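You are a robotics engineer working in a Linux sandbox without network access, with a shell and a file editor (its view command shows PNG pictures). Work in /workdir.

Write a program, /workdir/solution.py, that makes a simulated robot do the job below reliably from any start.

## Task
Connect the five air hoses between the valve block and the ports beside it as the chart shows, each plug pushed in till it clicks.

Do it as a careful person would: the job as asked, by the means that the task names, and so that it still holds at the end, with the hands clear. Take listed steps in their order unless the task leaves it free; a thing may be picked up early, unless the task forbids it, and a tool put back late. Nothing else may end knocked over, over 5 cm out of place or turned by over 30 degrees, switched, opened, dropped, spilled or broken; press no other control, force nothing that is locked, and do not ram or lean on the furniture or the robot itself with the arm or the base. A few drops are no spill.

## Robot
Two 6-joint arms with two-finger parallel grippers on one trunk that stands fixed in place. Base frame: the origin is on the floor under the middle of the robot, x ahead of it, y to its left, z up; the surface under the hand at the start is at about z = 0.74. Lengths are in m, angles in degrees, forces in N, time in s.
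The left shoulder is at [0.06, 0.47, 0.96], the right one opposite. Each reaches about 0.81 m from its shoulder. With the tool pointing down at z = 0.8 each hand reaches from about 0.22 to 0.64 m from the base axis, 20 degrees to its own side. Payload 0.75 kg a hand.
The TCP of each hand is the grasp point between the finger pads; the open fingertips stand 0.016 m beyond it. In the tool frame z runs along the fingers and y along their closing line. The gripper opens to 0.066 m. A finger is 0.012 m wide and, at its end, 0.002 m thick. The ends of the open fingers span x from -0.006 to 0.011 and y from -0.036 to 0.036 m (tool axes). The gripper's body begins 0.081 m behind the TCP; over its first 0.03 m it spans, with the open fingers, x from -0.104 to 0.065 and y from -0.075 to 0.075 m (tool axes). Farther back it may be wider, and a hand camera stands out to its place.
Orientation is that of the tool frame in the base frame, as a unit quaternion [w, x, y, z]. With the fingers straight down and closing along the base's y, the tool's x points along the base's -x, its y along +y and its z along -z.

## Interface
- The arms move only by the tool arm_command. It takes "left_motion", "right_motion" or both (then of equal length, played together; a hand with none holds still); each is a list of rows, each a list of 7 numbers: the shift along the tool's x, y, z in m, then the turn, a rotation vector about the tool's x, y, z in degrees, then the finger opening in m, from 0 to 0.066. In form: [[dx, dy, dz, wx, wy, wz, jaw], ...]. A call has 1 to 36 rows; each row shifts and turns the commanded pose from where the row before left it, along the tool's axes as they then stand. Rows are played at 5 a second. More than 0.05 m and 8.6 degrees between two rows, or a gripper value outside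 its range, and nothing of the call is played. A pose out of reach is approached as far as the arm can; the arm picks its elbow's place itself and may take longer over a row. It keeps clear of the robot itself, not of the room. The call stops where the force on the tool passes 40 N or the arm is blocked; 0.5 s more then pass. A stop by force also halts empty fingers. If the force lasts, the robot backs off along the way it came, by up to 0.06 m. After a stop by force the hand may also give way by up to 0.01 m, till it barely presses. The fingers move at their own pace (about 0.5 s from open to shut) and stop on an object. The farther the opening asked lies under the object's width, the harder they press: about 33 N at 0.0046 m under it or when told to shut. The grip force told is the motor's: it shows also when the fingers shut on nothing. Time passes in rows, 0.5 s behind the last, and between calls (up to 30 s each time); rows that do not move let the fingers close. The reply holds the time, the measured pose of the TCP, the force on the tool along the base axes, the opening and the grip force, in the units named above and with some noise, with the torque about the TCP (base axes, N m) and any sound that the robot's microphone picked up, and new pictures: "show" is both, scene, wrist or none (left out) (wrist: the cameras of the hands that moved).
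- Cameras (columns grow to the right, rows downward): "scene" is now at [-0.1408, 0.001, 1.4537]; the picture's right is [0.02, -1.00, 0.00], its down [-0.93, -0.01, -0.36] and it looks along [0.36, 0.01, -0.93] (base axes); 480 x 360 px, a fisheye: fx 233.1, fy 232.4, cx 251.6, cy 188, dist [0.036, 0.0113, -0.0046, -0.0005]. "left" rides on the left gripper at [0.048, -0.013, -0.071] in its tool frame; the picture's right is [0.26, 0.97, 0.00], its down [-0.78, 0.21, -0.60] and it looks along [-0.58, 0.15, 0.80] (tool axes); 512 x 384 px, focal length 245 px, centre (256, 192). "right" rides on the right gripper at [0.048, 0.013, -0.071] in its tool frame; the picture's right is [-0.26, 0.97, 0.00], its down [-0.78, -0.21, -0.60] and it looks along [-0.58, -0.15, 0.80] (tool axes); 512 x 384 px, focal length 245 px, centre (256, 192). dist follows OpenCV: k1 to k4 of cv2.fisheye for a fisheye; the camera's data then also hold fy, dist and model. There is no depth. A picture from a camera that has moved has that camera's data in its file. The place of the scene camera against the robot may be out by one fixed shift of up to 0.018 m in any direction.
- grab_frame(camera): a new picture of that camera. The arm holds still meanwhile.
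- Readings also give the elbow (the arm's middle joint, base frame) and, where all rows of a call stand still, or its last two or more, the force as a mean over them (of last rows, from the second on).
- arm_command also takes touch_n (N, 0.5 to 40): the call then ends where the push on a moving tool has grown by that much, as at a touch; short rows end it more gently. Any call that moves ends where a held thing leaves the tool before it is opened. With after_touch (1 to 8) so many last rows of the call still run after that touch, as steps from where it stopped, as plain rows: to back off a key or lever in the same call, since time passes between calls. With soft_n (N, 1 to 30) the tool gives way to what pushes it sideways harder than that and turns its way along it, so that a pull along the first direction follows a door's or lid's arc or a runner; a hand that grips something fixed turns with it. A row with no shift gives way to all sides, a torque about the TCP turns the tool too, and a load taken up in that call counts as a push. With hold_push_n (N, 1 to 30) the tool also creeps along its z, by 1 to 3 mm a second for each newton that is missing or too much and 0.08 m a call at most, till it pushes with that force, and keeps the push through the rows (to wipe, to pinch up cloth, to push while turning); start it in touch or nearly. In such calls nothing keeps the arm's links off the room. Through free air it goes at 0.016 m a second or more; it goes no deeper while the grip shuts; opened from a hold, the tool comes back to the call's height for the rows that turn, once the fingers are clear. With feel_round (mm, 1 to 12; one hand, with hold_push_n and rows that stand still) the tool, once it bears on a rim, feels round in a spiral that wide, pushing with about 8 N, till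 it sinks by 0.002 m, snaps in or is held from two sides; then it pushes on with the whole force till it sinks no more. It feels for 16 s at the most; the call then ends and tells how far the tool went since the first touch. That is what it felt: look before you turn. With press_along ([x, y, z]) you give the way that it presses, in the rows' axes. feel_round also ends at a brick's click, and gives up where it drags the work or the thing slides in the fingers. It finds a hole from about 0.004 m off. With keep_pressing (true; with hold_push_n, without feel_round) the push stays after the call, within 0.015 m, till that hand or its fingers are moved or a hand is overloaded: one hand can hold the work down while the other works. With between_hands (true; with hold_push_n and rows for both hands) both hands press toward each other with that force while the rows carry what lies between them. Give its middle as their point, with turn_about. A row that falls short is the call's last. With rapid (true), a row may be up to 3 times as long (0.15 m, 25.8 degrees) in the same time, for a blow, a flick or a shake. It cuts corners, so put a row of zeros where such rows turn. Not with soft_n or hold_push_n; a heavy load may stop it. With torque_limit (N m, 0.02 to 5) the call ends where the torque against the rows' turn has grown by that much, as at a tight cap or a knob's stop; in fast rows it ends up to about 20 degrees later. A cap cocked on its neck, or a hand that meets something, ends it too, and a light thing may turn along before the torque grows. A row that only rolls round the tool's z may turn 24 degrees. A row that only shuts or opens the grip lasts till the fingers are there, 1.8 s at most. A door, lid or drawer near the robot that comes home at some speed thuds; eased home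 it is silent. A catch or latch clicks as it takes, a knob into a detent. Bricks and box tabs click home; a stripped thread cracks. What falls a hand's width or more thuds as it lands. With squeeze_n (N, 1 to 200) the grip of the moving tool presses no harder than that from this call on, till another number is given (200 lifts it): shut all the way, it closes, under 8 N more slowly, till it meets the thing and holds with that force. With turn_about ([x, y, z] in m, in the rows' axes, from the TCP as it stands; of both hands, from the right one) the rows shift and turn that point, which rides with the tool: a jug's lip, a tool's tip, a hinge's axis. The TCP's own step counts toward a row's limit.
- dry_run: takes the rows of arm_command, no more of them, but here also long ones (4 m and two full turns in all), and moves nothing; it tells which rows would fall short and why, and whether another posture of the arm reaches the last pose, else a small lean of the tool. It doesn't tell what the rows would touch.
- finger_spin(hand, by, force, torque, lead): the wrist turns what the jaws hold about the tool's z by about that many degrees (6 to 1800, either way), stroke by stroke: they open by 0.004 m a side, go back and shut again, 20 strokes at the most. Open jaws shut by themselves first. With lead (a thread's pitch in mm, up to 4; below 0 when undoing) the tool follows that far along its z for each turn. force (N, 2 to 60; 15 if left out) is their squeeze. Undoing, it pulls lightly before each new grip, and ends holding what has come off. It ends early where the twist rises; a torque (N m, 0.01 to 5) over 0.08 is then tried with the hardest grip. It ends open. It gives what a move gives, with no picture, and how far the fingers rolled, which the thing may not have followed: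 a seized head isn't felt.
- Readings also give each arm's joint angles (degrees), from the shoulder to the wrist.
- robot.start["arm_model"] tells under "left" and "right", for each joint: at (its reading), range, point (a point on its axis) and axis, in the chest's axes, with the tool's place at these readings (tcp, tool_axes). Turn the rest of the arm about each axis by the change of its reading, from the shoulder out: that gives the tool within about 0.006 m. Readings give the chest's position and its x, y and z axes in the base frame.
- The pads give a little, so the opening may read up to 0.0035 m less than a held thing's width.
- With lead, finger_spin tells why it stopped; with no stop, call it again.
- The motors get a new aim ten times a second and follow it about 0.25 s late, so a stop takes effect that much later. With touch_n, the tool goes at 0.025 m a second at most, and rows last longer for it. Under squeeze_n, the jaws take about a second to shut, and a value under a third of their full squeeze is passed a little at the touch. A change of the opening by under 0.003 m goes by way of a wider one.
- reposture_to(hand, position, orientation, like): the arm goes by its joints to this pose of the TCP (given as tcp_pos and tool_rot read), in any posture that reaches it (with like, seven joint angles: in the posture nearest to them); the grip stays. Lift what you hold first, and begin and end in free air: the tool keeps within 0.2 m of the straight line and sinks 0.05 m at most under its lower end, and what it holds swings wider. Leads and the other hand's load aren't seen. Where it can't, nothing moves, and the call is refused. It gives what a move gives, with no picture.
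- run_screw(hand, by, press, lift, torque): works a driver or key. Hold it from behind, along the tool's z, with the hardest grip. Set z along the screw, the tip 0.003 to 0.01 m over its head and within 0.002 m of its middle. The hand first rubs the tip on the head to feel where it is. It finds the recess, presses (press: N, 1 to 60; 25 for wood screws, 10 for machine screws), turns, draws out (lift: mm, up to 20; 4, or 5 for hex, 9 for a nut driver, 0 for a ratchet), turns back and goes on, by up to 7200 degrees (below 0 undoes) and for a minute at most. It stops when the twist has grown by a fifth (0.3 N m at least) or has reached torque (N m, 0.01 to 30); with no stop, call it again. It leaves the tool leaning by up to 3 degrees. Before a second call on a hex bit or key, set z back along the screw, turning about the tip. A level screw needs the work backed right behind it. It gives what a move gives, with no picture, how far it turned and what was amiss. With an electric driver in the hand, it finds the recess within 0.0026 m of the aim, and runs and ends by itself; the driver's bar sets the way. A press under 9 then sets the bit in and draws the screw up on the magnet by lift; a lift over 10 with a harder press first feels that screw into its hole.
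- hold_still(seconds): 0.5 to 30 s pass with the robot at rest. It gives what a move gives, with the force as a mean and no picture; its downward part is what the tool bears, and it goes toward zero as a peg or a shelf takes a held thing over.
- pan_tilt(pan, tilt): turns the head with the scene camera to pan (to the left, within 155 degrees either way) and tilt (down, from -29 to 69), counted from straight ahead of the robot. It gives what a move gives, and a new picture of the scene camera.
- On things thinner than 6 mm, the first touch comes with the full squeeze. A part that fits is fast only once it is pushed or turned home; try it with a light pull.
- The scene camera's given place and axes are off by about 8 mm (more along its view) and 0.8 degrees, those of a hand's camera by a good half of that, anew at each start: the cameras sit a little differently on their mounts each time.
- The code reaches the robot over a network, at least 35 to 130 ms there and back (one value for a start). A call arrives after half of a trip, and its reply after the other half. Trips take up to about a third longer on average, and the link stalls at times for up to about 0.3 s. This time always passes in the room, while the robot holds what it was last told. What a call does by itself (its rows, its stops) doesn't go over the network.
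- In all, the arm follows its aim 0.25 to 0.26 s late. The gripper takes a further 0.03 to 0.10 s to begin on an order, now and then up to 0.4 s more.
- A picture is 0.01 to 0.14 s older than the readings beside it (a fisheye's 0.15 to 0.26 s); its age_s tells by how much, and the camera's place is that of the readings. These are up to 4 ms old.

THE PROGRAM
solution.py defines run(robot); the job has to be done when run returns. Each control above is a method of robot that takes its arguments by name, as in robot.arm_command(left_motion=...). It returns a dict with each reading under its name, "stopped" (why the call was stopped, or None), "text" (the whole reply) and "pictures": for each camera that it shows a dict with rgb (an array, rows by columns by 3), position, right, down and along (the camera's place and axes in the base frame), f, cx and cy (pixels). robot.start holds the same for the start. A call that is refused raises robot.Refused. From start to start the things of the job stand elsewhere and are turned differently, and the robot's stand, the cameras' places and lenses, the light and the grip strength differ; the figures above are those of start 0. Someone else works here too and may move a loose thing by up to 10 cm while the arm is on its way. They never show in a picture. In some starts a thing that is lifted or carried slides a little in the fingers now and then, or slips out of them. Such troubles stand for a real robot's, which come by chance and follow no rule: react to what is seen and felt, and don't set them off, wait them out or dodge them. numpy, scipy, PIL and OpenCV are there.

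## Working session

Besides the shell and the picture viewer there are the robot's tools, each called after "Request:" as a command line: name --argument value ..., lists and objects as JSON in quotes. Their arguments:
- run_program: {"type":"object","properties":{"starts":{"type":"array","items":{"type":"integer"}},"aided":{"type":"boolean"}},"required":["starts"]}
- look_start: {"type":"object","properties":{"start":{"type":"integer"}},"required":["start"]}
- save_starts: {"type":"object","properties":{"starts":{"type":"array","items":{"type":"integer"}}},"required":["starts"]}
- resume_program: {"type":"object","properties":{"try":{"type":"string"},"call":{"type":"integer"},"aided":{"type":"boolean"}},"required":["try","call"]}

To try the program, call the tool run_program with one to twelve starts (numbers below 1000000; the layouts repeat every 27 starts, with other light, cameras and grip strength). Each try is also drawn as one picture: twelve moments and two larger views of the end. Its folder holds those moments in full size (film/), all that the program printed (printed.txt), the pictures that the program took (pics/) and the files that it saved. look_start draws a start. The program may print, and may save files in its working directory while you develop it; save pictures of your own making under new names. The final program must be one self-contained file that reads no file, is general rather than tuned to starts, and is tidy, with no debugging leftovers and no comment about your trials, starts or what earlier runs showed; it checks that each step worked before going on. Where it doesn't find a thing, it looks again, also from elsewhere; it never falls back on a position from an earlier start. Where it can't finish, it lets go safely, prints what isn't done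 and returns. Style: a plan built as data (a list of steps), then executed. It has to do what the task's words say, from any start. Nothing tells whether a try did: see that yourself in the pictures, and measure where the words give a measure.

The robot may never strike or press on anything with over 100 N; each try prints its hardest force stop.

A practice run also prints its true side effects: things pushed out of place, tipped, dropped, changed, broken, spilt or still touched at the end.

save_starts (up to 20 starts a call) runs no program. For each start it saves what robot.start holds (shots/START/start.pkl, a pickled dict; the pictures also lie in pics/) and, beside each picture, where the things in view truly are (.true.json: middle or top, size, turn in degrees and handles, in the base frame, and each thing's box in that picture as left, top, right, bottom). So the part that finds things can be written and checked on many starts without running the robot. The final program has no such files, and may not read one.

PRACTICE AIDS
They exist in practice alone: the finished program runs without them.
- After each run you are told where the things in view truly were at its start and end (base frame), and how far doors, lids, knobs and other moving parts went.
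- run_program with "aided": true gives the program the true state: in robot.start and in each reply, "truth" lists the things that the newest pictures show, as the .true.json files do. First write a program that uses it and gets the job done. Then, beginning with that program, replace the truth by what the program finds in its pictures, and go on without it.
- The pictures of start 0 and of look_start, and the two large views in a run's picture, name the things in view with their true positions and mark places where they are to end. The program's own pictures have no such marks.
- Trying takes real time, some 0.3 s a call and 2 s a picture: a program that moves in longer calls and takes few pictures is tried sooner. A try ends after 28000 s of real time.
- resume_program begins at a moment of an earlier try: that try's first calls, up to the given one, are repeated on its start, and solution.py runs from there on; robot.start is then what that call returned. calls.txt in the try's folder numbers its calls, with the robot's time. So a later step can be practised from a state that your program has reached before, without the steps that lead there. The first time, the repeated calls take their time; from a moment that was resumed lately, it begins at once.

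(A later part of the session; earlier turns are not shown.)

```bash
cd /workdir && cat src/d_panel.py src/e_plug.py
```

```text
# ---------------------------------------------------------------- the row of ports
# Its frame sits in the mouth of the middle valve: x into the block, y to the left, z up.

PORT_NAMES = ["FOLD", "BACK", "1", "2", "3", "4", "5", "SUCK", "BLOW", "EJECT"]
PORT_Y = np.array([0.265, 0.175, 0.09, 0.045, 0.0, -0.045, -0.09, -0.175, -0.24, -0.305])
HOLE_RADIUS, NUT_RADIUS = 0.0041, 0.0116
LABEL_LOW, LABEL_HIGH, DIGIT_HALF, WORD_HALF = 0.0163, 0.0309, 0.0082, 0.0184
FACE_LOW, FACE_HIGH, VALVE_HALF, POST_HALF = -0.0383, 0.0352, 0.1146, 0.0197
PORT_HEIGHT = 0.045
BRASS = np.array([0.7, 0.2, -0.9])


def port_place(name):
    return Y * PORT_Y[PORT_NAMES.index(name)]


def face_polygon(y, radius, corners):
    angle = np.arange(corners) * 2 * np.pi / corners
    return np.c_[0 * angle, y - radius * np.sin(angle), radius * np.cos(angle)]


def face_rectangle(y, half, low, high):
    return np.array([[0, y + half, high], [0, y - half, high], [0, y - half, low], [0, y + half, low]])


def panel_outline(taken=()):
    """Edges of the faces, labels and free ports."""
    def outline(view, pose):
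        edges = ring_edges(face_rectangle(0, VALVE_HALF, FACE_LOW, FACE_HIGH), ANY)
        for name, y in zip(PORT_NAMES, PORT_Y):
            half = DIGIT_HALF if name.isdigit() else WORD_HALF
            edges += ring_edges(face_rectangle(y, half, LABEL_LOW, LABEL_HIGH), BRIGHT)
            if not name.isdigit():
                edges += ring_edges(face_rectangle(y, POST_HALF, FACE_LOW, 0.012), ANY)[1:]
            if name not in taken:
                edges += ring_edges(face_polygon(y, HOLE_RADIUS, 16), DARK)
                if name != "BLOW":
                    edges += ring_edges(face_polygon(y, NUT_RADIUS, 6), BRASS)
        points, normals, tints = edge_samples(view, pose, edges)
        seen = view.shows(view.project(pose(points))) & (view.pose.inv()(pose(points))[:, 2] > 0.03)
        return points[seen], normals[seen], tints[seen]
    return outline


def find_holes(view, panel, low, high):
    """Pixels of dark holes ringed with brass, within a (y, z) window of the faces."""
    step = 0.001
    z, y = np.mgrid[low[1]:high[1]:step, low[0]:high[0]:step]
    pixels = view.project(panel(np.dstack([0 * y, y, z])))
    face = np.log(cv2.GaussianBlur(view.read(pixels), (0, 0), 1.3) + 8)
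    seen = view.shows(pixels)
    shifts = np.rint(face_polygon(0, 0.0086, 12)[:, :0:-1] / step).astype(int)
    ring = np.array([np.roll(face, -shift, (0, 1)) for shift in shifts])
    counts = np.array([np.roll(seen, -shift, (0, 1)) for shift in shifts])
    darker = np.tanh((ring[..., 0] - face[..., 0]) / 0.5)
    warmer = np.tanh((ring - face) @ BRASS / 0.2)
    brassy = np.tanh((ring @ BRASS - np.median(face[seen] @ BRASS) + 0.1) / 0.2) if seen.any() else 0
    score = ((darker + warmer + brassy) / 3 * counts).sum(0) / np.maximum(counts.sum(0), 7) * seen
    peaks = np.argwhere((score == ndi.maximum_filter(score, 15)) & (score > 0.6))
    peaks = sorted(peaks, key=lambda at: -score[tuple(at)])[:14]
    return np.array([pixels[tuple(at)] for at in peaks]).reshape(-1, 2)


def fit_points(view, points, pixels, expected, spread, pivot):
    """The likeliest pose that puts points on pixels, and how unlikely it is."""
    spread, state = np.array(spread, float), np.zeros(6)

    def moved(state):
        return pivot * Pose(state[:3] * spread[:3], turn(state[3:] * spread[3:])) * pivot.inv() * expected

    def miss(state):
        return (pixels - view.project(moved(state)(points))).ravel() / 2.5

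    for _ in range(3):
        slopes = np.array([(miss(state) - miss(state + step)) * 100 for step in np.eye(6) / 100])
        state += np.linalg.solve(slopes @ slopes.T + np.eye(6), slopes @ miss(state) - state)
    return moved(state), state @ state + miss(state) @ miss(state)


def face_agreement(view, panel):
    """How well the faces under the ports show their colours: blue, grey, black, brass, grey."""
    pixels = view.project(panel(np.c_[0 * PORT_Y, PORT_Y, 0 * PORT_Y - 0.018]))
    colour = np.log(view.read(pixels) + 8)
    warmth = colour[:, 0] - colour[:, 2]
    kind = np.where(warmth < -0.5, -1, np.where(warmth > 0.65, 1, 0))
    wanted = np.array([-1, -1, 0, 0, 0, 0, 0, 0, 1, 0])
    return (np.where(kind == wanted, 0.3, -1.0) * view.shows(pixels)).sum()


def search_panel(view, expected, spread, pivot):
    """The row of ports in a wide view, when its place is known only roughly; or None."""
    holes = find_holes(view, expected, (-0.42, -0.06), (0.40, 0.06))
    ports = np.outer(PORT_Y, Y)
    guess = view.project(expected(ports))
    best, best_score = None, 2.5
    for hole in holes:
        for first in np.flatnonzero(np.linalg.norm(guess - hole, axis=1) < 150):
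            pose = fit_points(view, ports[[first]], hole[None], expected, spread, pivot)[0]
            pairs, cost = {first: hole}, 0.0
            for port in np.argsort(np.abs(PORT_Y - PORT_Y[first]))[1:]:
                gaps = np.linalg.norm(holes - view.project(pose(ports[port])), axis=1)
                if gaps.min() < 22:
                    trial = {**pairs, port: holes[gaps.argmin()]}
                    found = fit_points(view, ports[list(trial)], np.array(list(trial.values())), expected, spread, pivot)
                    if len(pairs) == 1 or found[1] < cost + 12:
                        pairs, (pose, cost) = trial, found
            score = len(pairs) + face_agreement(view, pose) - cost / 12
            if len(pairs) >= 3 and score > best_score:
                best, best_score = pose, score
    if best is None:
        return None
    pose, met = fit_outline(view, panel_outline(), expected, spread, best, pivot, (6, 4, 3, 2))
    return pose if met > 0.4 else None


def track_panel(view, expected, within, spread, taken=()):
    """The row of ports in a view, when its place is nearly known; and how much of its outline is met."""
    shifts = lattice((0, 1), (within, within / 12), (within, within / 12))
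    outline = panel_outline(taken)
    scores = shift_scores(view, outline, expected, shifts) - 0.02 * (shifts ** 2).sum(1) / within ** 2
    return fit_outline(view, outline, expected, spread, expected.shifted(shifts[scores.argmax()]), Pose(view.tool.p))


# ---------------------------------------------------------------- plugs
# A plug's frame sits in the middle of its coloured body: x toward the nose, z out of a flat.

TINTS = {"white": np.array([0.1, 0.3, 0.6]), "blue": np.array([-0.9, 0.1, 0.8]), "red": np.array([1.0, -0.8, -0.2]),
         "yellow": np.array([0.45, 0.65, -1.0]), "green": np.array([-0.7, 1.0, -0.3])}
# Profiles as (x, radius); the body has eight flats, its radius is that of their corners.
PROFILE = np.array([[-0.0138, 0.0076], [-0.0115, 0.00866], [0.0120, 0.00866], [0.0140, 0.0068],
                    [-0.0228, 0.0034], [-0.0185, 0.0051], [-0.0138, 0.0051],
                    [0.0140, 0.0036], [0.0258, 0.0036], [0.0270, 0.0025]])
BODY, TAIL, NOSE = PROFILE[:4], PROFILE[4:7], PROFILE[7:]
PLUG_RADIUS, TIP = 0.008, X * 0.027
# Chroma of the table top: red over green, and yellow over blue.
WOOD = np.array([0.13, 0.25])


def lathe(profile, corners):
    angle = (np.arange(corners) + 0.5) * 2 * np.pi / corners
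    return np.array([[x, r * np.cos(a), r * np.sin(a)] for x, r in profile for a in angle])


def hull_of(view, pose, points):
    """Those points that make the silhouette of a convex body, clockwise in the picture."""
    pixels = view.project(pose(points)).astype(np.float32)
    return points[cv2.convexHull(pixels, returnPoints=False)[:, 0]]


def plug_outline(colour, held=False):
    def outline(view, pose):
        eye, tint = pose.inv()(view.pose.p), TINTS[colour]
        hulls = [hull_of(view, pose, lathe(*part)) for part in ((BODY, 8), (TAIL, 20), (NOSE, 16))]
        shapes = [view.project(pose(hull)).astype(np.float32) for hull in hulls]
        nearness = [0, 1 if eye[0] < BODY[0, 0] else -1, 1 if eye[0] > BODY[-1, 0] else -1]
        parts = []
        for part, hull in enumerate(hulls):
            points, normals, tints = edge_samples(view, pose, ring_edges(hull, ANY if part else tint), 2)
            pixels = view.project(pose(points))
            depth = np.array([[cv2.pointPolygonTest(shape, tuple(pixel), True) for pixel in pixels] for shape in shapes])
            seen = view.shows(pixels) | (held & (points[:, 1] * np.sign(eye[1]) < 0.005))
            for other in range(3):
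                if nearness[other] > nearness[part]:
                    seen &= depth[other] < -1
            if part and colour != "white":
                tints[depth[0] > 0] = -tint
            parts.append((points[seen], normals[seen], tints[seen]))
        return [np.concatenate(column) for column in zip(*parts)]
    return outline


def hide(view, pose, points, margin=2):
    """Marks the silhouette of a convex body as hiding what lies behind it."""
    points = points[view.pose.inv()(pose(points))[:, 2] > 0.01]
    if len(points) > 2:
        shape = np.rint(np.clip(view.project(pose(hull_of(view, pose, points))), -2e4, 2e4)).astype(np.int32)
        cv2.fillConvexPoly(view.hidden, shape, 1)
        cv2.polylines(view.hidden, [shape], True, 1, 2 * margin)


def colour_masks(view):
    """For each hose colour, the pixels that show it. The table top serves as the colour reference."""
    log = np.log(view.rgb + 8)
    shade = np.dstack([log[..., 0] - log[..., 1], log[..., :2].mean(2) - log[..., 2], log.mean(2)])
    wood = (np.abs(shade[..., :2] - WOOD) < [0.1, 0.15]).all(2) & (shade[..., 2] > 4) & (view.hidden == 0)
    shade -= np.median(shade[wood], 0) if wood.sum() > 2000 else np.r_[WOOD, 4.7]
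    nearby = cv2.blur(shade[..., 2] * wood, (61, 61)) / (cv2.blur(wood.astype(np.float32), (61, 61)) + 0.02)
    red, yellow, light = shade[..., 0], shade[..., 1], shade[..., 2] - nearby
    masks = {"red": (red > 0.27) & (yellow < 0.7 * red),
             "green": (red < -0.3) & (yellow > 0.5 * red - 0.03),
             "blue": (yellow < -0.45) & (red < -0.1),
             "yellow": (yellow > 0.24 - 0.25 * np.clip(light, 0, 0.6)) & (np.abs(red + 0.04) < 0.18),
             "white": (light > 0.15) & (np.abs(yellow + 0.26) < 0.16) & (np.abs(red + 0.14) < 0.12)}
    return {colour: mask.astype(np.float32) for colour, mask in masks.items()}


def colour_share(view, mask, points):
    """The share of the visible points that show a colour; a half where too few are visible."""
    pixels = view.project(points)
    seen = view.shows(pixels)
    return float(view.read(pixels[seen], mask).mean()) if seen.sum() > 2 else 0.5


def body_share(view, mask, plug):
    return colour_share(view, mask, plug(lattice((0.008, 0.002), (0.004, 0.002), (0, 1)) + [0.002, 0, 0.006]))


def hose_share(view, mask, plug):
    run = np.arange(0.004, 0.02, 0.002)[:, None]
    return max(colour_share(view, mask, plug(X * TAIL[0, 0] + run * [-1, bend, -0.1]))
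               for bend in np.arange(-0.45, 0.5, 0.15))


def plug_kernel(heading, step):
    """Weights that answer to a plug's body with its hose behind it, seen from above."""
    x, y = np.mgrid[-26:27, -26:27] * step
    along, across, _ = np.moveaxis(np.dstack([x, y, 0 * x]) @ turn(Z * heading), 2, 0)
    outside = np.maximum(np.abs(along) - 0.013, np.abs(across) - PLUG_RADIUS)
    body, rim = outside < 0, (outside > 0.003) & (outside < 0.008)
    hose = (np.abs(along + 0.031) < 0.007) & (np.abs(across) < 0.003)
    return body / body.sum() - rim / rim.sum() + 0.15 * hose / hose.sum()


def find_plugs(view, mask, colour, window, half):
    """Plugs of one colour that lie in a window of the table, as (quality, pose), the best first."""
    step, headings, outline = 0.0015, np.arange(0, 360, 15), plug_outline(colour)
    x, y = np.mgrid[-half[0]:half[0]:step, -half[1]:half[1]:step]
    places = window(np.dstack([x, y, 0 * x]))
    pixels = view.project(places)
    plan = view.read(pixels, mask) * view.shows(pixels)
    answers = np.array([cv2.filter2D(plan, -1, plug_kernel(heading, step), borderType=cv2.BORDER_CONSTANT)
                        for heading in headings])
    best = answers.max(0)
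    shifts, found = lattice((0.004, 0.001), (0.004, 0.001), (0, 1)), []
    for _ in range(4):
        at = np.unravel_index(best.argmax(), best.shape)
        if best[at] < 0.45:
            break
        best[np.linalg.norm(places - places[at], axis=2) < 0.016] = 0
        fits = []
        for heading in headings[answers[(slice(None), *at)].argmax()] + np.array([0, 180]):
            poses = [Pose(places[at], window.R @ turn(Z * (heading + more))) for more in range(-24, 25, 8)]
            scores = np.array([shift_scores(view, outline, pose, shifts) for pose in poses])
            which, shift = np.unravel_index(scores.argmax(), scores.shape)
            plug, met = fit_outline(view, outline, poses[which].shifted(shifts[shift]),
                                    [0.005, 0.005, 0.002, 4, 3, 8], reaches=(4, 3, 2))
            fits.append((met + 0.2 * hose_share(view, mask, plug), plug))
        quality, plug = max(fits, key=lambda fit: fit[0])
        if quality > 0.55 and body_share(view, mask, plug) > 0.5:
            found.append((quality, plug))
    return sorted(found, key=lambda fit: -fit[0])


def track_held(view, colour, expected, within):
    """Where a plug sits between the fingers (tool frame), and how much of its outline is met."""
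    outline, spread = plug_outline(colour, held=True), [0.003, 0.0004, 0.003, 3, 6, 1]
    along, side = unit(expected.R[:, 0] * [1, 0, 1]), Y * np.sign(expected.R[1, 1])
    centred = view.tool * Pose(expected.p * [1, 0, 1], np.c_[along, side, np.cross(along, side)])
    shifts = lattice((within, within / 8), (0, 1), (within, within / 8)) @ centred.R.T
    fits = [fit_outline(view, outline, centred, spread, reaches=(3, 2, 2))]
    for tilt in (0, -8, 8, -16, 16, -28, 28):
        pose = centred * Pose(R=turn(Y * tilt))
        scores = shift_scores(view, outline, pose, shifts)
        for _ in range(2):
            shift = shifts[scores.argmax()]
            scores[np.linalg.norm(shifts - shift, axis=1) < 0.003] = -1
            fits.append(fit_outline(view, outline, pose.shifted(shift), spread, reaches=(4, 3, 2)))
        if max(met for _, met in fits) > 0.65:
            break
    plug, met = max(fits, key=lambda fit: fit[1] - np.linalg.norm(centred.gap_to(fit[0]) * ([10] * 3 + [0.002] * 3)))
    return view.tool.inv() * plug, met
```

```bash
cd /workdir && cat src/f_hand.py src/g_cal.py src/g_room.py
```

```text
# ---------------------------------------------------------------- a hand

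WIDE = 0.066
FINGERS_DOWN = np.diag([-1.0, 1.0, -1.0])
# Spread of an arm's faults: six joint zeros, the wrist's sag, the tool's and the shoulder's place.
FAULT_SPREAD = np.r_[1, 1, 1, 3, 3, 3, 5, np.full(3, 0.002), np.full(3, 0.002)]
# First guess of how many degrees friction keeps each joint behind its aim.
FRICTION_LAG = np.array([0.15, 0.6, 0.35, 0.15, 0.2, 0.15])


class Stuck(Exception):
    """A step could not be done as planned."""


def attitude(yaw=0.0, pitch=0.0, lean=0.0):
    """Tool axes: the fingers point down and `pitch` toward the heading `yaw`, leaning about that heading."""
    return turn(Z * yaw) @ turn(X * lean) @ turn(Y * -pitch) @ FINGERS_DOWN


class Hand:
    """An arm with its gripper and camera. Poses are true ones: readings corrected by the known faults."""

    def __init__(self, robot, name):
        start = robot.start
        self.robot, self.name, self.side = robot, name, 1 if name == "left" else -1
        self.arm = Kinematics(start["arm_model"][name], Pose(start["chest position"]))
        self.faults = np.zeros(len(FAULT_SPREAD))
        self.note(start)
        self.aim, self.adrift, self.jaw = self.read, True, WIDE
        self.lag_up, self.lag_down = FRICTION_LAG.copy(), -FRICTION_LAG
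        view = View(start["pictures"][name])
        self.stated_mount = self.mount = self.read.inv() * view.pose
        self.focal, self.finger_views = view.focal, []
        self.rest = Pose([0.30, 0.38 * self.side, TABLE + 0.24], attitude())

    def note(self, reply):
        w, x, y, z = reply[f"{self.name}_tool_rot"]
        self.read = Pose(reply[f"{self.name}_tcp_pos"], Rotation.from_quat([x, y, z, w]).as_matrix())
        self.q = self.arm.refine(np.array(reply[f"{self.name}_joint angles"])[self.arm.used], self.read)
        self.force = np.array(reply[f"{self.name}_contact_force"])
        self.opening = reply[f"{self.name}_opening"]
        self.reply = reply

    def joint_faults(self, q):
        tool, jacobian = self.arm.forward(q)
        lever = np.degrees(jacobian[2]) + np.cross(jacobian[3:].T, tool.R @ Z * -0.12)[:, 2]
        return self.faults[:6] + self.faults[6] * lever * [0, 0, 0, 1, 1, 0]

    def pose_at(self, q):
        return Pose(self.faults[10:]) * self.arm.forward(q + self.joint_faults(q))[0] * Pose(self.faults[7:10])

    @property
    def pose(self):
        return self.pose_at(self.q)

    def joints_for(self, pose):
        """Joint readings at which the tool truly has this pose."""
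        q = self.arm.posture(Pose(-self.faults[10:]) * pose * Pose(-self.faults[7:10]))
        if q is None:
            raise Stuck(f"the {self.name} arm cannot reach {np.round(pose.p, 3)}")
        return q - self.joint_faults(q - self.faults[:6])

    def ease(self, pose):
        """Degrees by which a pose keeps clear of a stretched arm, a straight wrist and the joints' ends."""
        q = self.arm.posture(pose)
        if q is None:
            return -90.0
        q -= self.faults[:6]
        ends = np.minimum(q - self.arm.range[:, 0], self.arm.range[:, 1] - q).min()
        return min((q[2] - 20) / 2, q[4] - 8, (130 - abs(q[3])) / 3, ends - 6)

    def route(self, q, pose, via=(), pace=1.0):
        """Joint readings on the way to a pose. The tool runs straight from point to point, and the
        wrist turns evenly: between the first and the last point of `via`, if there are several."""
        goal = self.joints_for(pose)
        corners = np.array([self.pose_at(q).p, *via, pose.p])
        lengths = np.linalg.norm(np.diff(corners, axis=0), axis=1) + 1e-6
        shares = lengths * ([0, *np.ones(len(via) - 1), 0] if len(via) > 1 else 1)
        marks = np.r_[0, np.cumsum(shares)] / shares.sum()
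        path = [q]
        for leg, length in enumerate(lengths):
            swing = np.abs(goal - q).max() * (marks[leg + 1] - marks[leg])
            for along in np.linspace(0, 1, int(max(length / 0.035, swing / 7.5) / pace) + 2)[1:]:
                wrist = (q + (goal - q) * np.interp(along, (0, 1), marks[leg:leg + 2]))[3:]
                near = np.r_[path[-1][:3], wrist]
                gap = corners[leg] + (corners[leg + 1] - corners[leg]) * along - self.pose_at(near).p
                path.append(self.arm.refine(near, self.arm.forward(near)[0].shifted(gap), joints=3))
        return np.array(path[:-1] + [goal])

    def play(self, aims, rest=0, **options):
        """Sends a series of aims (in the robot's own reckoning) as rows. Tells why they were stopped."""
        rows = []
        for aim in aims:
            gap = self.aim.gap_to(aim)
            count = int(max(np.linalg.norm(gap[:3]) / 0.048, np.linalg.norm(gap[3:]) / 8.4)) + 1
            for _ in range(count):
                after = self.aim.moved(gap / count)
                step, self.aim = self.aim.inv() * after, after
                rows.append([*step.p.tolist(), *turn_of(step.R).tolist(), self.jaw])
        rows += [[0.0] * 6 + [self.jaw]] * rest
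        show = options.pop("show", "none")
        for first in range(0, len(rows), 36):
            motion = {f"{self.name}_motion": rows[first:first + 36]}
            self.note(self.robot.arm_command(**motion, **options, show=show if first + 36 >= len(rows) else "none"))
            if self.reply["stopped"]:
                self.adrift = True
                break
        return self.reply["stopped"]

    def anchor(self):
        """Sets the robot's aim, which a stop or a push leaves unknown, to where the tool is."""
        self.aim, self.adrift = self.read, False
        x, y, z, w = Rotation.from_matrix(self.read.R).as_quat()
        try:
            self.note(self.robot.reposture_to(hand=self.name, position=self.read.p.tolist(), orientation=[w, x, y, z],
                                              like=list(self.reply[f"{self.name}_joint angles"])))
        except self.robot.Refused:
            self.adrift = True

    def go(self, pose, via=(), jaw=None, pace=1.0, rest=1, touch=None, free=True, look=False):
        """Moves to a pose, aiming past it by the joints' friction, which moves in `free` air keep up to date.

        With `look` it returns the camera's view; with `touch`, whether that force ended the move."""
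        if self.adrift:
            self.anchor()
        path = self.route(self.q, pose, via, pace)
        self.jaw = self.jaw if jaw is None else float(jaw)
        aims, drag = [], np.zeros(6)
        for before, q in zip(path, path[1:]):
            drag = np.clip(drag + (q - before) / 0.12, -1, 1)
            aims.append(self.arm.forward(q + (self.lag_up * (1 + drag) + self.lag_down * (1 - drag)) / 2)[0])
        if touch:
            return bool(self.play(aims, rest, touch_n=touch))
        stopped = self.play(aims, rest + look, show="wrist" if look else "none")
        if stopped:
            raise Stuck(f"the {self.name} arm was {stopped}")
        if free:
            short = np.clip(path[-1] - self.q, -0.6, 0.6) * [0.2, 0.4, 0.3, 0.15, 0.2, 0.15]
            self.lag_up += short * np.where(drag > 0.99, 1, 0.3)
            self.lag_down += short * np.where(drag < -0.99, 1, 0.3)
        return self.view() if look else None

    def settle(self, pose, within, across):
        """Corrects till the fingertips are where the pose wants them, as seen along `across`."""
        for _ in range(5):
            if np.linalg.norm(np.cross(pose(Z * 0.012) - self.pose(Z * 0.012), across)) < within:
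                break
            self.go(pose)

    def grip(self, jaw, shift=0.0):
        """Opens or shuts the fingers; once more if a stop has halted them."""
        self.jaw = float(jaw)
        if self.play([self.aim.shifted(shift * share) for share in (0.0, 0.5, 1.0)], rest=2):
            self.play([], rest=4)

    def press(self, direction, force):
        """Pushes along a direction, feeling round for the hole. Tells whether a click was heard."""
        self.play([], rest=6, hold_push_n=force, feel_round=5, press_along=(direction @ self.pose.R).tolist())
        self.adrift = True
        return any(sound in str(self.reply.get("heard")) for sound in ("snap", "click"))

    def look(self):
        self.play([], rest=1, show="wrist")
        return self.view()

    def view(self):
        """The hand camera's latest picture."""
        view = View(self.reply["pictures"][self.name])
        view.q, view.opening = self.q, self.opening
        return self.place(view)

    def place(self, view):
        """Gives a view the camera's pose and lens as they are now known, and masks the fingers."""
        view.tool = self.pose_at(view.q)
        view.pose, view.focal = view.tool * self.mount, self.focal
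        view.hidden = cv2.dilate(finger_mask(view, view.tool, view.opening), np.ones((5, 5), np.uint8))
        return view


# ---------------------------------------------------------------- calibration

def find_mount(hand, views):
    """Where the camera truly sits on the gripper, from the outline of the fingers."""
    stated, shifts = hand.stated_mount, lattice(*[(0.012, 0.001)] * 3)
    scores = -0.002 * ((shifts / 0.004) ** 2).sum(1)
    for view in views:
        view.pose, view.focal, view.hidden = stated, hand.focal, np.zeros_like(view.hidden)
        scores += shift_scores(view, finger_outline(view.opening), Pose(), shifts)
    start = Pose(shifts[scores.argmax()])
    fits = [fit_outline(view, finger_outline(view.opening), Pose(), [0.004] * 3 + [0.5] * 3, start, stated, (6, 4, 2))
            for view in views]
    gaps = [Pose().gap_to(pose) for pose, met in fits if met > 0.85 * max(met for _, met in fits)]
    hand.mount = Pose().moved(np.median(gaps, 0)).inv() * stated


def fit_faults(hands, sightings, panel):
    """Finds the arms' faults and the row's place from sightings (hand, joints, tool in the row's frame)."""
    def unpack(values):
        for hand, faults in zip(hands, values[4:].reshape(2, -1)):
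            hand.faults = faults * FAULT_SPREAD
        return Pose(panel.p + values[:3] * 0.01, turn(Z * values[3]))

    def misses(values):
        row = unpack(values)
        gaps = np.array([hand.pose_at(q).gap_to(row * tool) for hand, q, tool in sightings]) / ([0.0015] * 3 + [0.4] * 3)
        gaps /= (1 + (gaps ** 2).mean(1, keepdims=True) / 4) ** 0.35
        return np.r_[gaps.ravel(), values[4:], values[3] / 2, (row.p[2] - TABLE - PORT_HEIGHT) / 0.003]

    first = np.r_[np.zeros(3), turn_of(panel.R)[2], np.concatenate([hand.faults / FAULT_SPREAD for hand in hands])]
    return unpack(least_squares(misses, first, max_nfev=15, x_scale=10.0).x)


# ---------------------------------------------------------------- room for the gripper

# Boxes (low corner, high corner) in the frame of the row of ports: the blocks, and what stands on them.
FIXTURE = [([0, y - half, -PORT_HEIGHT], [0.05, y + half, FACE_HIGH])
           for y, half in ((0.22, 0.065), (0, 0.115), (-0.175, 0.02), (-0.24, 0.02), (-0.305, 0.02))]
FIXTURE += [([0.01, -0.105, FACE_HIGH], [0.05, 0.105, 0.088]), ([0.008, -0.32, FACE_HIGH], [0.04, -0.16, 0.095]),
            ([0.012, 0.285, -0.012], [0.04, 0.325, 0.014])]
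# Where a plug's middle is held, in the tool frame.
SEAT = np.array([0.003, 0.0, 0.008])
# Sections through a finger: z, least x, most x, thickness.
FINGER_SECTIONS = np.array([[0.0156, -0.0026, 0.0078, 0.002], [-0.002, -0.009, 0.011, 0.010], [-0.02, -0.016, 0.0142, 0.018],
                            [-0.032, -0.02, 0.019, 0.023], [-0.043, -0.022, 0.0235, 0.027], [-0.06, -0.026, 0.0235, 0.03]])
GRIPPER_BODY = np.r_[lattice((0.035, 0.0175), (0.075, 0.025), (0.015, 0.015)) + [0, 0, -0.096],
                     lattice((0.084, 0.021), (0.025, 0.025), (0.015, 0.015)) + [-0.02, 0, -0.096]]


def finger_hull(opening):
    """Points on the outside of both fingers; the first four are the corners of their tips."""
    return np.array([[x, side * (opening / 2 + thickness), z]
                     for z, *ends, thickness in FINGER_SECTIONS for x in ends for side in (1, -1)] +
                    [[np.mean(ends), side * (opening / 2 + thickness), z]
                     for z, *ends, thickness in FINGER_SECTIONS for side in (1, -1)])


def seated_box(port):
    return port_place(port) - [0.04, PLUG_RADIUS, PLUG_RADIUS], port_place(port) + [0, PLUG_RADIUS, PLUG_RADIUS]


def clearance(tool, opening, boxes):
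    """The least gap between the gripper and the boxes; the body is given a wider berth than the fingers."""
    low, high = np.array(boxes, float).transpose(1, 0, 2)
    gaps = []
    for points, berth in ((finger_hull(opening), 0), (GRIPPER_BODY, 0.003)):
        points = tool(points)[:, None]
        out = np.maximum(low - points, points - high)
        gaps.append((np.linalg.norm(np.maximum(out, 0), axis=2) + np.minimum(out.max(2), 0)).min() - berth)
    return min(gaps)


def level(plug):
    """The plug's pose without its roll."""
    nose = plug.R[:, 0]
    side = unit(np.cross(Z, nose))
    return Pose(plug.p, np.c_[nose, side, np.cross(nose, side)])


class Grasp:
    """One way for a hand to take hold of a plug that lies on the table."""

    def __init__(self, hand, plug, table, flip, pitch, lean, jaw):
        self.hand, self.flip, self.pitch, self.lean, self.jaw = hand, flip, pitch, lean, jaw
        plug = level(plug)
        R = plug.R @ attitude(flip, pitch, lean)
        self.up = plug.R @ attitude(flip, 0, lean) @ -Z
        self.held = Pose(SEAT, attitude(flip, pitch).T)
        tool, floor = Pose(plug.p - R @ SEAT, R), min(plug.p[2] - PLUG_RADIUS, table + 0.001) - 0.0005
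        self.open, self.shut = (tool.shifted(self.up * max(0, floor - tool(finger_hull(opening))[:, 2].min()) / self.up[2])
                                for opening in (jaw, 2 * PLUG_RADIUS))
```

```bash
cd /workdir && cat src/h_cell.py; cat dbg.py mk.sh
```

```text
# ---------------------------------------------------------------- the bench

# Looks at the ports for calibration: (y aimed at, yaw, pitch, lean, distance), for the left hand.
CALIBRATION_LOOKS = [(0.06, -5, 35, -15, 0.19), (0.10, 35, 20, 0, 0.22), (0.14, 25, 8, 15, 0.22),
                     (0.16, -5, 15, -18, 0.20), (0.12, -40, 25, 0, 0.22), (0.02, -35, 5, 12, 0.22),
                     (0.08, 0, 25, 0, 0.16)]
# Places above the table from which it is searched, as (x, y, height, yaw) in the frame of the ports.
STATIONS = [(-0.20, y, 0.17, 0) for y in (0.31, 0.155, 0.0, -0.16, -0.32)]
MORE_STATIONS = [(x, y, height, yaw) for x, height, yaw in ((-0.13, 0.12, 0), (-0.25, 0.13, 0))
                 for y in (0.38, 0.24, 0.08, -0.08, -0.24, -0.39)]
TRAVEL_HEIGHT = TABLE + 0.17
CELL = 0.004


class Bench:
    """What is known of the ports and the hoses, and the looking that finds it out."""

    def __init__(self, robot):
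        self.hands = [Hand(robot, "left"), Hand(robot, "right")]
        self.panel, self.sightings = None, []
        self.taken = {}
        self.last_seen = {colour: [] for colour in TINTS}
        self.phantoms = {colour: [] for colour in TINTS}
        x, y = np.mgrid[-0.3:0.0:CELL, -0.47:0.41:CELL]
        self.cells = np.dstack([x, y, 0 * x + 0.004 - PORT_HEIGHT])
        self.cover = {colour: np.zeros(x.shape, bool) for colour in TINTS}

    @property
    def table(self):
        return self.panel.p[2] - PORT_HEIGHT

    def boxes(self):
        return FIXTURE + [seated_box(port) for port in self.taken]

    def clearance(self, tool, opening):
        return clearance(self.panel.inv() * tool, opening, self.boxes())

    def travel(self, hand, pose, up=Z, **options):
        """Takes an empty hand to a pose over everything on the table, with the other hand out of the way."""
        for other in self.hands:
            if other is not hand:
                self.park(other)
        return self.fly(hand, pose, up, **options)

    def fly(self, hand, pose, up=Z, **options):
        here = hand.pose
        away = unit(Z - here.R[:, 2] * [2, 2, 1])
        via = [end.p + way * max(0, TRAVEL_HEIGHT - end.p[2]) / way[2] for end, way in ((here, away), (pose, up))]
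        return hand.go(pose, via, **options)

    def park(self, hand):
        if np.linalg.norm(hand.pose.p - hand.rest.p) > 0.06:
            self.fly(hand, hand.rest)

    def find_panel(self):
        """Finds the row of ports roughly with each hand's camera, from as many places as it takes."""
        for hand in sorted(self.hands, key=lambda hand: -hand.pose.p[1] * hand.side):
            pose = Pose(hand.rest.p + [0.03, -0.03 * hand.side, 0], attitude(-20 * hand.side, 20))
            hand.finger_views = [hand.go(pose, jaw=jaw, look=True) for jaw in (WIDE, 0.04, 0.018)]
            find_mount(hand, hand.finger_views)
        for hand in self.hands:
            self.first_sighting(hand)

    def first_sighting(self, hand):
        for x, y in ((0.37, 0.08), (0.35, 0.2), (0.41, 0.0), (0.31, 0.12), (0.44, 0.14), (0.34, -0.06)):
            pose = Pose([x, y * hand.side, TABLE + 0.14], attitude(-10 * hand.side, 40))
            view = self.travel(hand, pose, jaw=WIDE, look=True)
            for ahead in (0.15, 0.20, 0.11, 0.26):
                expected = Pose([x + ahead, 0, TABLE + PORT_HEIGHT])
                seen = search_panel(view, expected, [0.04, 0.12, 0.012, 4, 4, 5], Pose(view.tool.p))
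                if seen:
                    self.sightings.append((hand, view.q, seen.inv() * view.tool))
                    self.panel = fit_faults(self.hands, self.sightings, self.panel or Pose(seen.p))
                    return
        raise Stuck(f"the {hand.name} camera did not find the ports")

    def calibrate(self, name):
        """Learns the lens, the camera's seat and the arm's faults from several looks at the ports."""
        hand, looks = next(hand for hand in self.hands if hand.name == name), []
        for y, yaw, pitch, lean, distance in CALIBRATION_LOOKS:
            R = self.panel.R @ attitude(yaw * hand.side, pitch, lean * hand.side)
            back = R @ (unit([-0.36, 0, 0.93]) * distance + hand.mount.p * [1, 0, 1])
            poses = (Pose(self.panel(Y * (y + more) * hand.side) - back, R) for more in np.arange(0, 0.2, 0.03))
            pose = next((pose for pose in poses if hand.ease(pose) > 4), None)
            if pose is None:
                continue
            view = hand.go(pose, look=True) if looks else self.travel(hand, pose, jaw=WIDE, look=True)
            seen = search_panel(view, self.panel, [0.015] * 3 + [4] * 3, Pose(view.tool.p))
            if seen:
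                looks.append((view, view.pose.inv() * seen))
                self.sightings.append((hand, view.q, seen.inv() * view.tool))
                self.panel = fit_faults(self.hands, self.sightings, self.panel)
        if len(looks) < 2:
            raise Stuck(f"the {hand.name} camera saw the ports too seldom")
        spread = [0.02] * 3 + [5] * 3
        for view, seen in looks:
            fit_outline(view, panel_outline(), view.pose * seen, spread + [0.04], pivot=view.pose, reaches=(3, 3, 2))
        hand.focal = np.median([view.focal for view, _ in looks], 0)
        find_mount(hand, hand.finger_views)
        self.sightings = [sighting for sighting in self.sightings if sighting[0] is not hand]
        for view, seen in looks:
            hand.place(view)
            seen = fit_outline(view, panel_outline(), view.pose * seen, spread, pivot=view.pose, reaches=(7, 5, 3, 2))[0]
            self.sightings.append((hand, view.q, seen.inv() * view.tool))
        self.panel = fit_faults(self.hands, self.sightings, self.panel)

    def table_masks(self, view):
        """Hides the fixture and the seated plugs in a view, and sorts the rest by colour."""
        for low, high in self.boxes():
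            low = np.add(low, X * 0.004)
            hide(view, self.panel, low + (high - low) * (lattice((0.5, 0.25), (0.5, 0.05), (0.5, 0.25)) + 0.5), 1)
        return colour_masks(view)

    def search_from(self, station, colours):
        """Looks down at the table, notes where hoses cover it, and returns (colour, quality, plug) of those seen."""
        x, y, height, yaw = station
        place = self.panel([x, y, height])
        hand = self.hands[int(place[1] < 0)]
        view = self.travel(hand, Pose(place, attitude(yaw - 10 * hand.side)), jaw=WIDE, look=True)
        masks = self.table_masks(view)
        pixels = view.project(self.panel(self.cells))
        seen = view.shows(pixels) & (np.abs(self.cells[..., 1] - y) < 0.25)
        for colour, mask in masks.items():
            self.cover[colour][seen] = view.read(pixels, cv2.blur(mask, (3, 3)))[seen] > 0.3
        window = self.panel * Pose([-0.135, np.clip(y, -0.27, 0.27), PLUG_RADIUS - PORT_HEIGHT])
        return [(colour, *found) for colour in colours for found in find_plugs(view, masks[colour], colour, window, (0.195, 0.21))]

    def loose_count(self, colour):
        return 2 - list(self.taken.values()).count(colour)

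    def survey(self, colours):
        """Searches the table till the loose plugs of these colours are seen; first where they last were."""
        hints = [self.panel.inv()(plug.p)[1] for colour in colours for plug in self.last_seen[colour]]
        first = sorted(STATIONS, key=lambda station: min([abs(station[1] - y) > 0.085 for y in hints], default=0))
        found = {colour: [] for colour in colours}
        for count, station in enumerate(first + MORE_STATIONS, 1):
            for colour, quality, plug in self.search_from(station, colours):
                quality -= 0.1 * sum(np.linalg.norm(place - plug.p) < 0.015 for place in self.phantoms[colour])
                rivals = [fit for fit in found[colour] if np.linalg.norm(fit[1].p - plug.p) < 0.015]
                others = [fit for fit in found[colour] if fit not in rivals]
                found[colour] = sorted(others + [max(rivals + [(quality, plug)], key=lambda fit: fit[0])], key=lambda fit: -fit[0])
            sure = 0.72 if count < len(STATIONS) else 0.62
            if all(sum(quality > sure for quality, _ in found[colour]) >= self.loose_count(colour) for colour in colours):
                break
        for colour in colours:
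            self.last_seen[colour] = [plug for _, plug in found[colour][:self.loose_count(colour)]]
        return {colour: self.last_seen[colour] for colour in colours}

    def spot(self, view, colour, expected):
        """The plug of this colour that lies nearest to the expected pose in a close view."""
        window = Pose([*expected.p[:2], self.table + PLUG_RADIUS])
        found = find_plugs(view, self.table_masks(view)[colour], colour, window, (0.07, 0.07))
        if not found:
            self.phantoms[colour].append(expected.p)
            raise Stuck(f"the {colour} plug is no longer where it was seen")
        return min((plug for _, plug in found), key=lambda plug: np.linalg.norm(plug.p - expected.p))

    def shows_seated(self, view, colour, port):
        """Whether a view shows a plug of this colour home in the port."""
        panel = track_panel(view, self.panel, 0.005, [0.002] * 3 + [0.5] * 3, [*self.taken, port])[0]
        expected = panel * Pose(port_place(port) - X * BODY[-1, 0])
        plug, met = fit_outline(view, plug_outline(colour), expected, [0.003, 0.001, 0.001, 12, 2, 2], reaches=(7, 4, 2))
        return met > 0.3 and (expected.inv() * plug).p[0] > -0.004 and body_share(view, colour_masks(view)[colour], plug) > 0.2


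# ======== development harness
import pickle, contextlib, time, traceback, sys
np.set_printoptions(precision=4, suppress=True, linewidth=170)
class Tap:
    def __init__(s, robot):
        s.r, s.start, s.Refused, s.log, s.truth = robot, robot.start, robot.Refused, [], []
    def __getattr__(s, n):
        def f(**k):
            try: rep = getattr(s.r, n)(**k)
            except s.Refused as e:
                say('! refused', n, e); raise
            s.log.append((n, k, rep))
            if rep.get('truth'): s.truth = rep['truth']
            if rep.get('stopped') or rep.get('heard'): say('!', rep.get('heard'), (rep.get('stopped') or '')[11:70], rep.get('stops so far', ''))
            return rep
        return f
VIEWS = []; DEPTH = [0]
def say(*a): print('%4d' % len(TAP.log), '  ' * DEPTH[0], *a)
def mm(v): return (np.array(v)*1000).round(1)
def keep(tag, v, **k):
    c = lambda x: ('Pose', x.p, x.R) if isinstance(x, Pose) else x
    VIEWS.append(dict(tag=tag, call=len(TAP.log), pose=c(v.pose), tool=c(v.tool), focal=v.focal, opening=v.opening, q=v.q, **{a: c(b) for a, b in k.items()}))
def short(x):
    if isinstance(x, Pose):
        e = JOB.panel.inv() * x if JOB.panel else x
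        return '<%.0f %.0f %.1f h%.0f t%.0f>' % (*(e.p * 1000 + [0, 0, 45]), heading_of(e.R[:, 0]), np.degrees(e.R[2, 0]))
    if isinstance(x, Grasp): return f'G({x.hand.name[0]} f{x.flip} p{x.pitch} l{x.lean} j{x.jaw} room{JOB.clearance(x.open,x.jaw)*1000:.0f} ease{x.hand.ease(x.open):.0f})'
    if isinstance(x, Hand): return x.name
    if isinstance(x, View): return ''
    if isinstance(x, (list, tuple)): return '(' + ' '.join(short(y) for y in x) + ')'
    if isinstance(x, dict): return ' '.join(f'{k}:{short(y)}' for k, y in x.items())
    if isinstance(x, (float, np.floating)): return '%.3g' % x
    return str(x)
def truly(colour, p):
    T = [t for t in TAP.truth if t['name'] == colour + ' hose plug']
    if not T: return ''
    t = min(T, key=lambda t: np.linalg.norm(t['centre'] - p.p))
    return f"err{mm(p([.002,0,0]) - t['centre'])} {(heading_of(p.R[:,0]) - t['yaw']) % 180 - 90:.0f} tilt{t.get('tilt')}"
def wrap(cls, name, enter=False, after=None):
    f = getattr(cls, name)
    def g(s, *a, **k):
        if enter: say(name, short(a)); DEPTH[0] += 1
        try: r = f(s, *a, **k)
        except Stuck:
            if name == 'spot': keep('nospot', a[0], colour=a[1], plug=a[2], panel=s.panel, taken=dict(s.taken))
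            raise
        finally: DEPTH[0] -= enter
        x = after(s, r, *a, **k) if after else short(r)
        if x and x != 'None': say(name, '->', x)
        return r
    setattr(cls, name, g)
def hooks():
    init = Job.__init__
    def i2(s, r):
        global JOB
        JOB = s; init(s, r)
    Job.__init__ = i2
    view = Hand.view
    def v2(s):
        global LAST
        LAST = view(s); return LAST
    Hand.view = v2
    G = globals(); MET = {}
    for n in ('track_held', 'track_panel'):
        def t(*a, f=G[n], n=n, **k):
            r = f(*a, **k); MET[n] = round(r[1], 2); return r
        G[n] = t
    def cal(s, r, name):
        h = s.hands[name == 'right']; e = [h.pose_at(q).gap_to(s.panel*t)*[1000,1000,1000,1,1,1] for g, q, t in s.sightings if g is h]
        return f'{name} n{len(e)} panel {s.panel.p} {turn_of(s.panel.R)[2]:.1f} f{h.focal[0]:.1f} mount{mm(h.mount.p)} faults{h.faults[:7].round(1)} max{np.abs(e).max(0).round(1)}'
    def sf(s, r, st, colours):
        keep('survey', LAST, panel=s.panel, station=st, taken=dict(s.taken), found=[(c, q, p.p, p.R) for c, q, p in r])
        return short(st[:2]) + ' ' + ' '.join(f'{c[0]}{q:.2f}{short(p)}' for c, q, p in r)
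    def spot(s, r, v, c, ex):
        keep('spot', v, colour=c, plug=r, panel=s.panel, taken=dict(s.taken)); return short(r) + ' ' + truly(c, r)
    def heldtxt(s): return f"held{mm(s.held.p)} p{np.degrees(np.arcsin(s.held.R[2,0])):.0f} met{MET.get('track_held')} open{s.holder.opening}"
    def pick(s, r, c, *a):
        keep('held', LAST, colour=c, plug=LAST.tool * s.held); return f'{r} {heldtxt(s)} {truly(c, LAST.tool * s.held)}'
    def aim(s, r, v, c, port, panel):
        keep('aim', v, colour=c, plug=v.tool * s.held, panel=r, port=port, taken=dict(s.taken))
        return f"tip{mm((r.inv() * v.tool * s.held)(TIP) - port_place(port))} d{mm(r(port_place(port)) - panel(port_place(port)))} met{MET['track_panel']} {heldtxt(s)}"
    def press(s, r, *a):
        e = (JOB.panel.inv() * s.pose * JOB.held)(TIP); e[1] -= PORT_Y[np.abs(PORT_Y - e[1]).argmin()]
        return f"{r} tip{mm(e)} {s.reply['time'] - TAP.log[-2][2]['time']:.1f}s F{s.force}"
    def seated(s, r, v, c, port): keep('seated', v, colour=c, port=port, panel=s.panel, taken=dict(s.taken), ok=r); return '' if r else f'{port} {r}'
    def go(s, r, pose, *a, **k):
        e = s.pose.gap_to(pose)
        if k.get('touch') or k.get('pace') == 0.07 or np.linalg.norm(e[:3]) > .007 or np.linalg.norm(e[3:]) > 4:
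            return f"{r if k.get('touch') else ''} off{mm(-e[:3])} {np.linalg.norm(e[3:]):.0f} F{s.force} open{s.opening}" + (f' q{s.q.round()} want{s.joints_for(pose).round()}' if np.linalg.norm(e[:3]) > .012 else '')
    wrap(Job, 'calibrate', after=cal); wrap(Job, 'search_from', after=sf); wrap(Job, 'spot', after=spot); wrap(Job, 'choose_grasp')
    wrap(Job, 'pick', True, pick); wrap(Job, 'aim_at', after=aim); wrap(Hand, 'press', after=press); wrap(Job, 'shows_seated', after=seated); wrap(Hand, 'go', after=go)
    wrap(Job, 'set_down', True, lambda s, r, c, *a: short(s.last_seen[c][-1])); wrap(Job, 'push_home', True); wrap(Job, 'let_go', True); wrap(Job, 'check_ports', True)
    for n in ('drag_hose', 'read_chart'):
        if hasattr(Job, n): wrap(Job, n, True)
main = run
def run(robot):
    global TAP
    TAP = Tap(robot); hooks(); t0 = time.time()
    try:
        with open('out.txt', 'w', buffering=1) as f, contextlib.redirect_stdout(f):
            main(TAP); print('real', round(time.time() - t0), 'cpu', round(time.process_time()))
    finally:
        pickle.dump(VIEWS, open('views.pkl', 'wb'))
        pickle.dump([('start', {}, robot.start)] + TAP.log, open('log.pkl', 'wb'))
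cd /workdir; cat src/*.py dbg.py > solution.py; python -m py_compile solution.py
```

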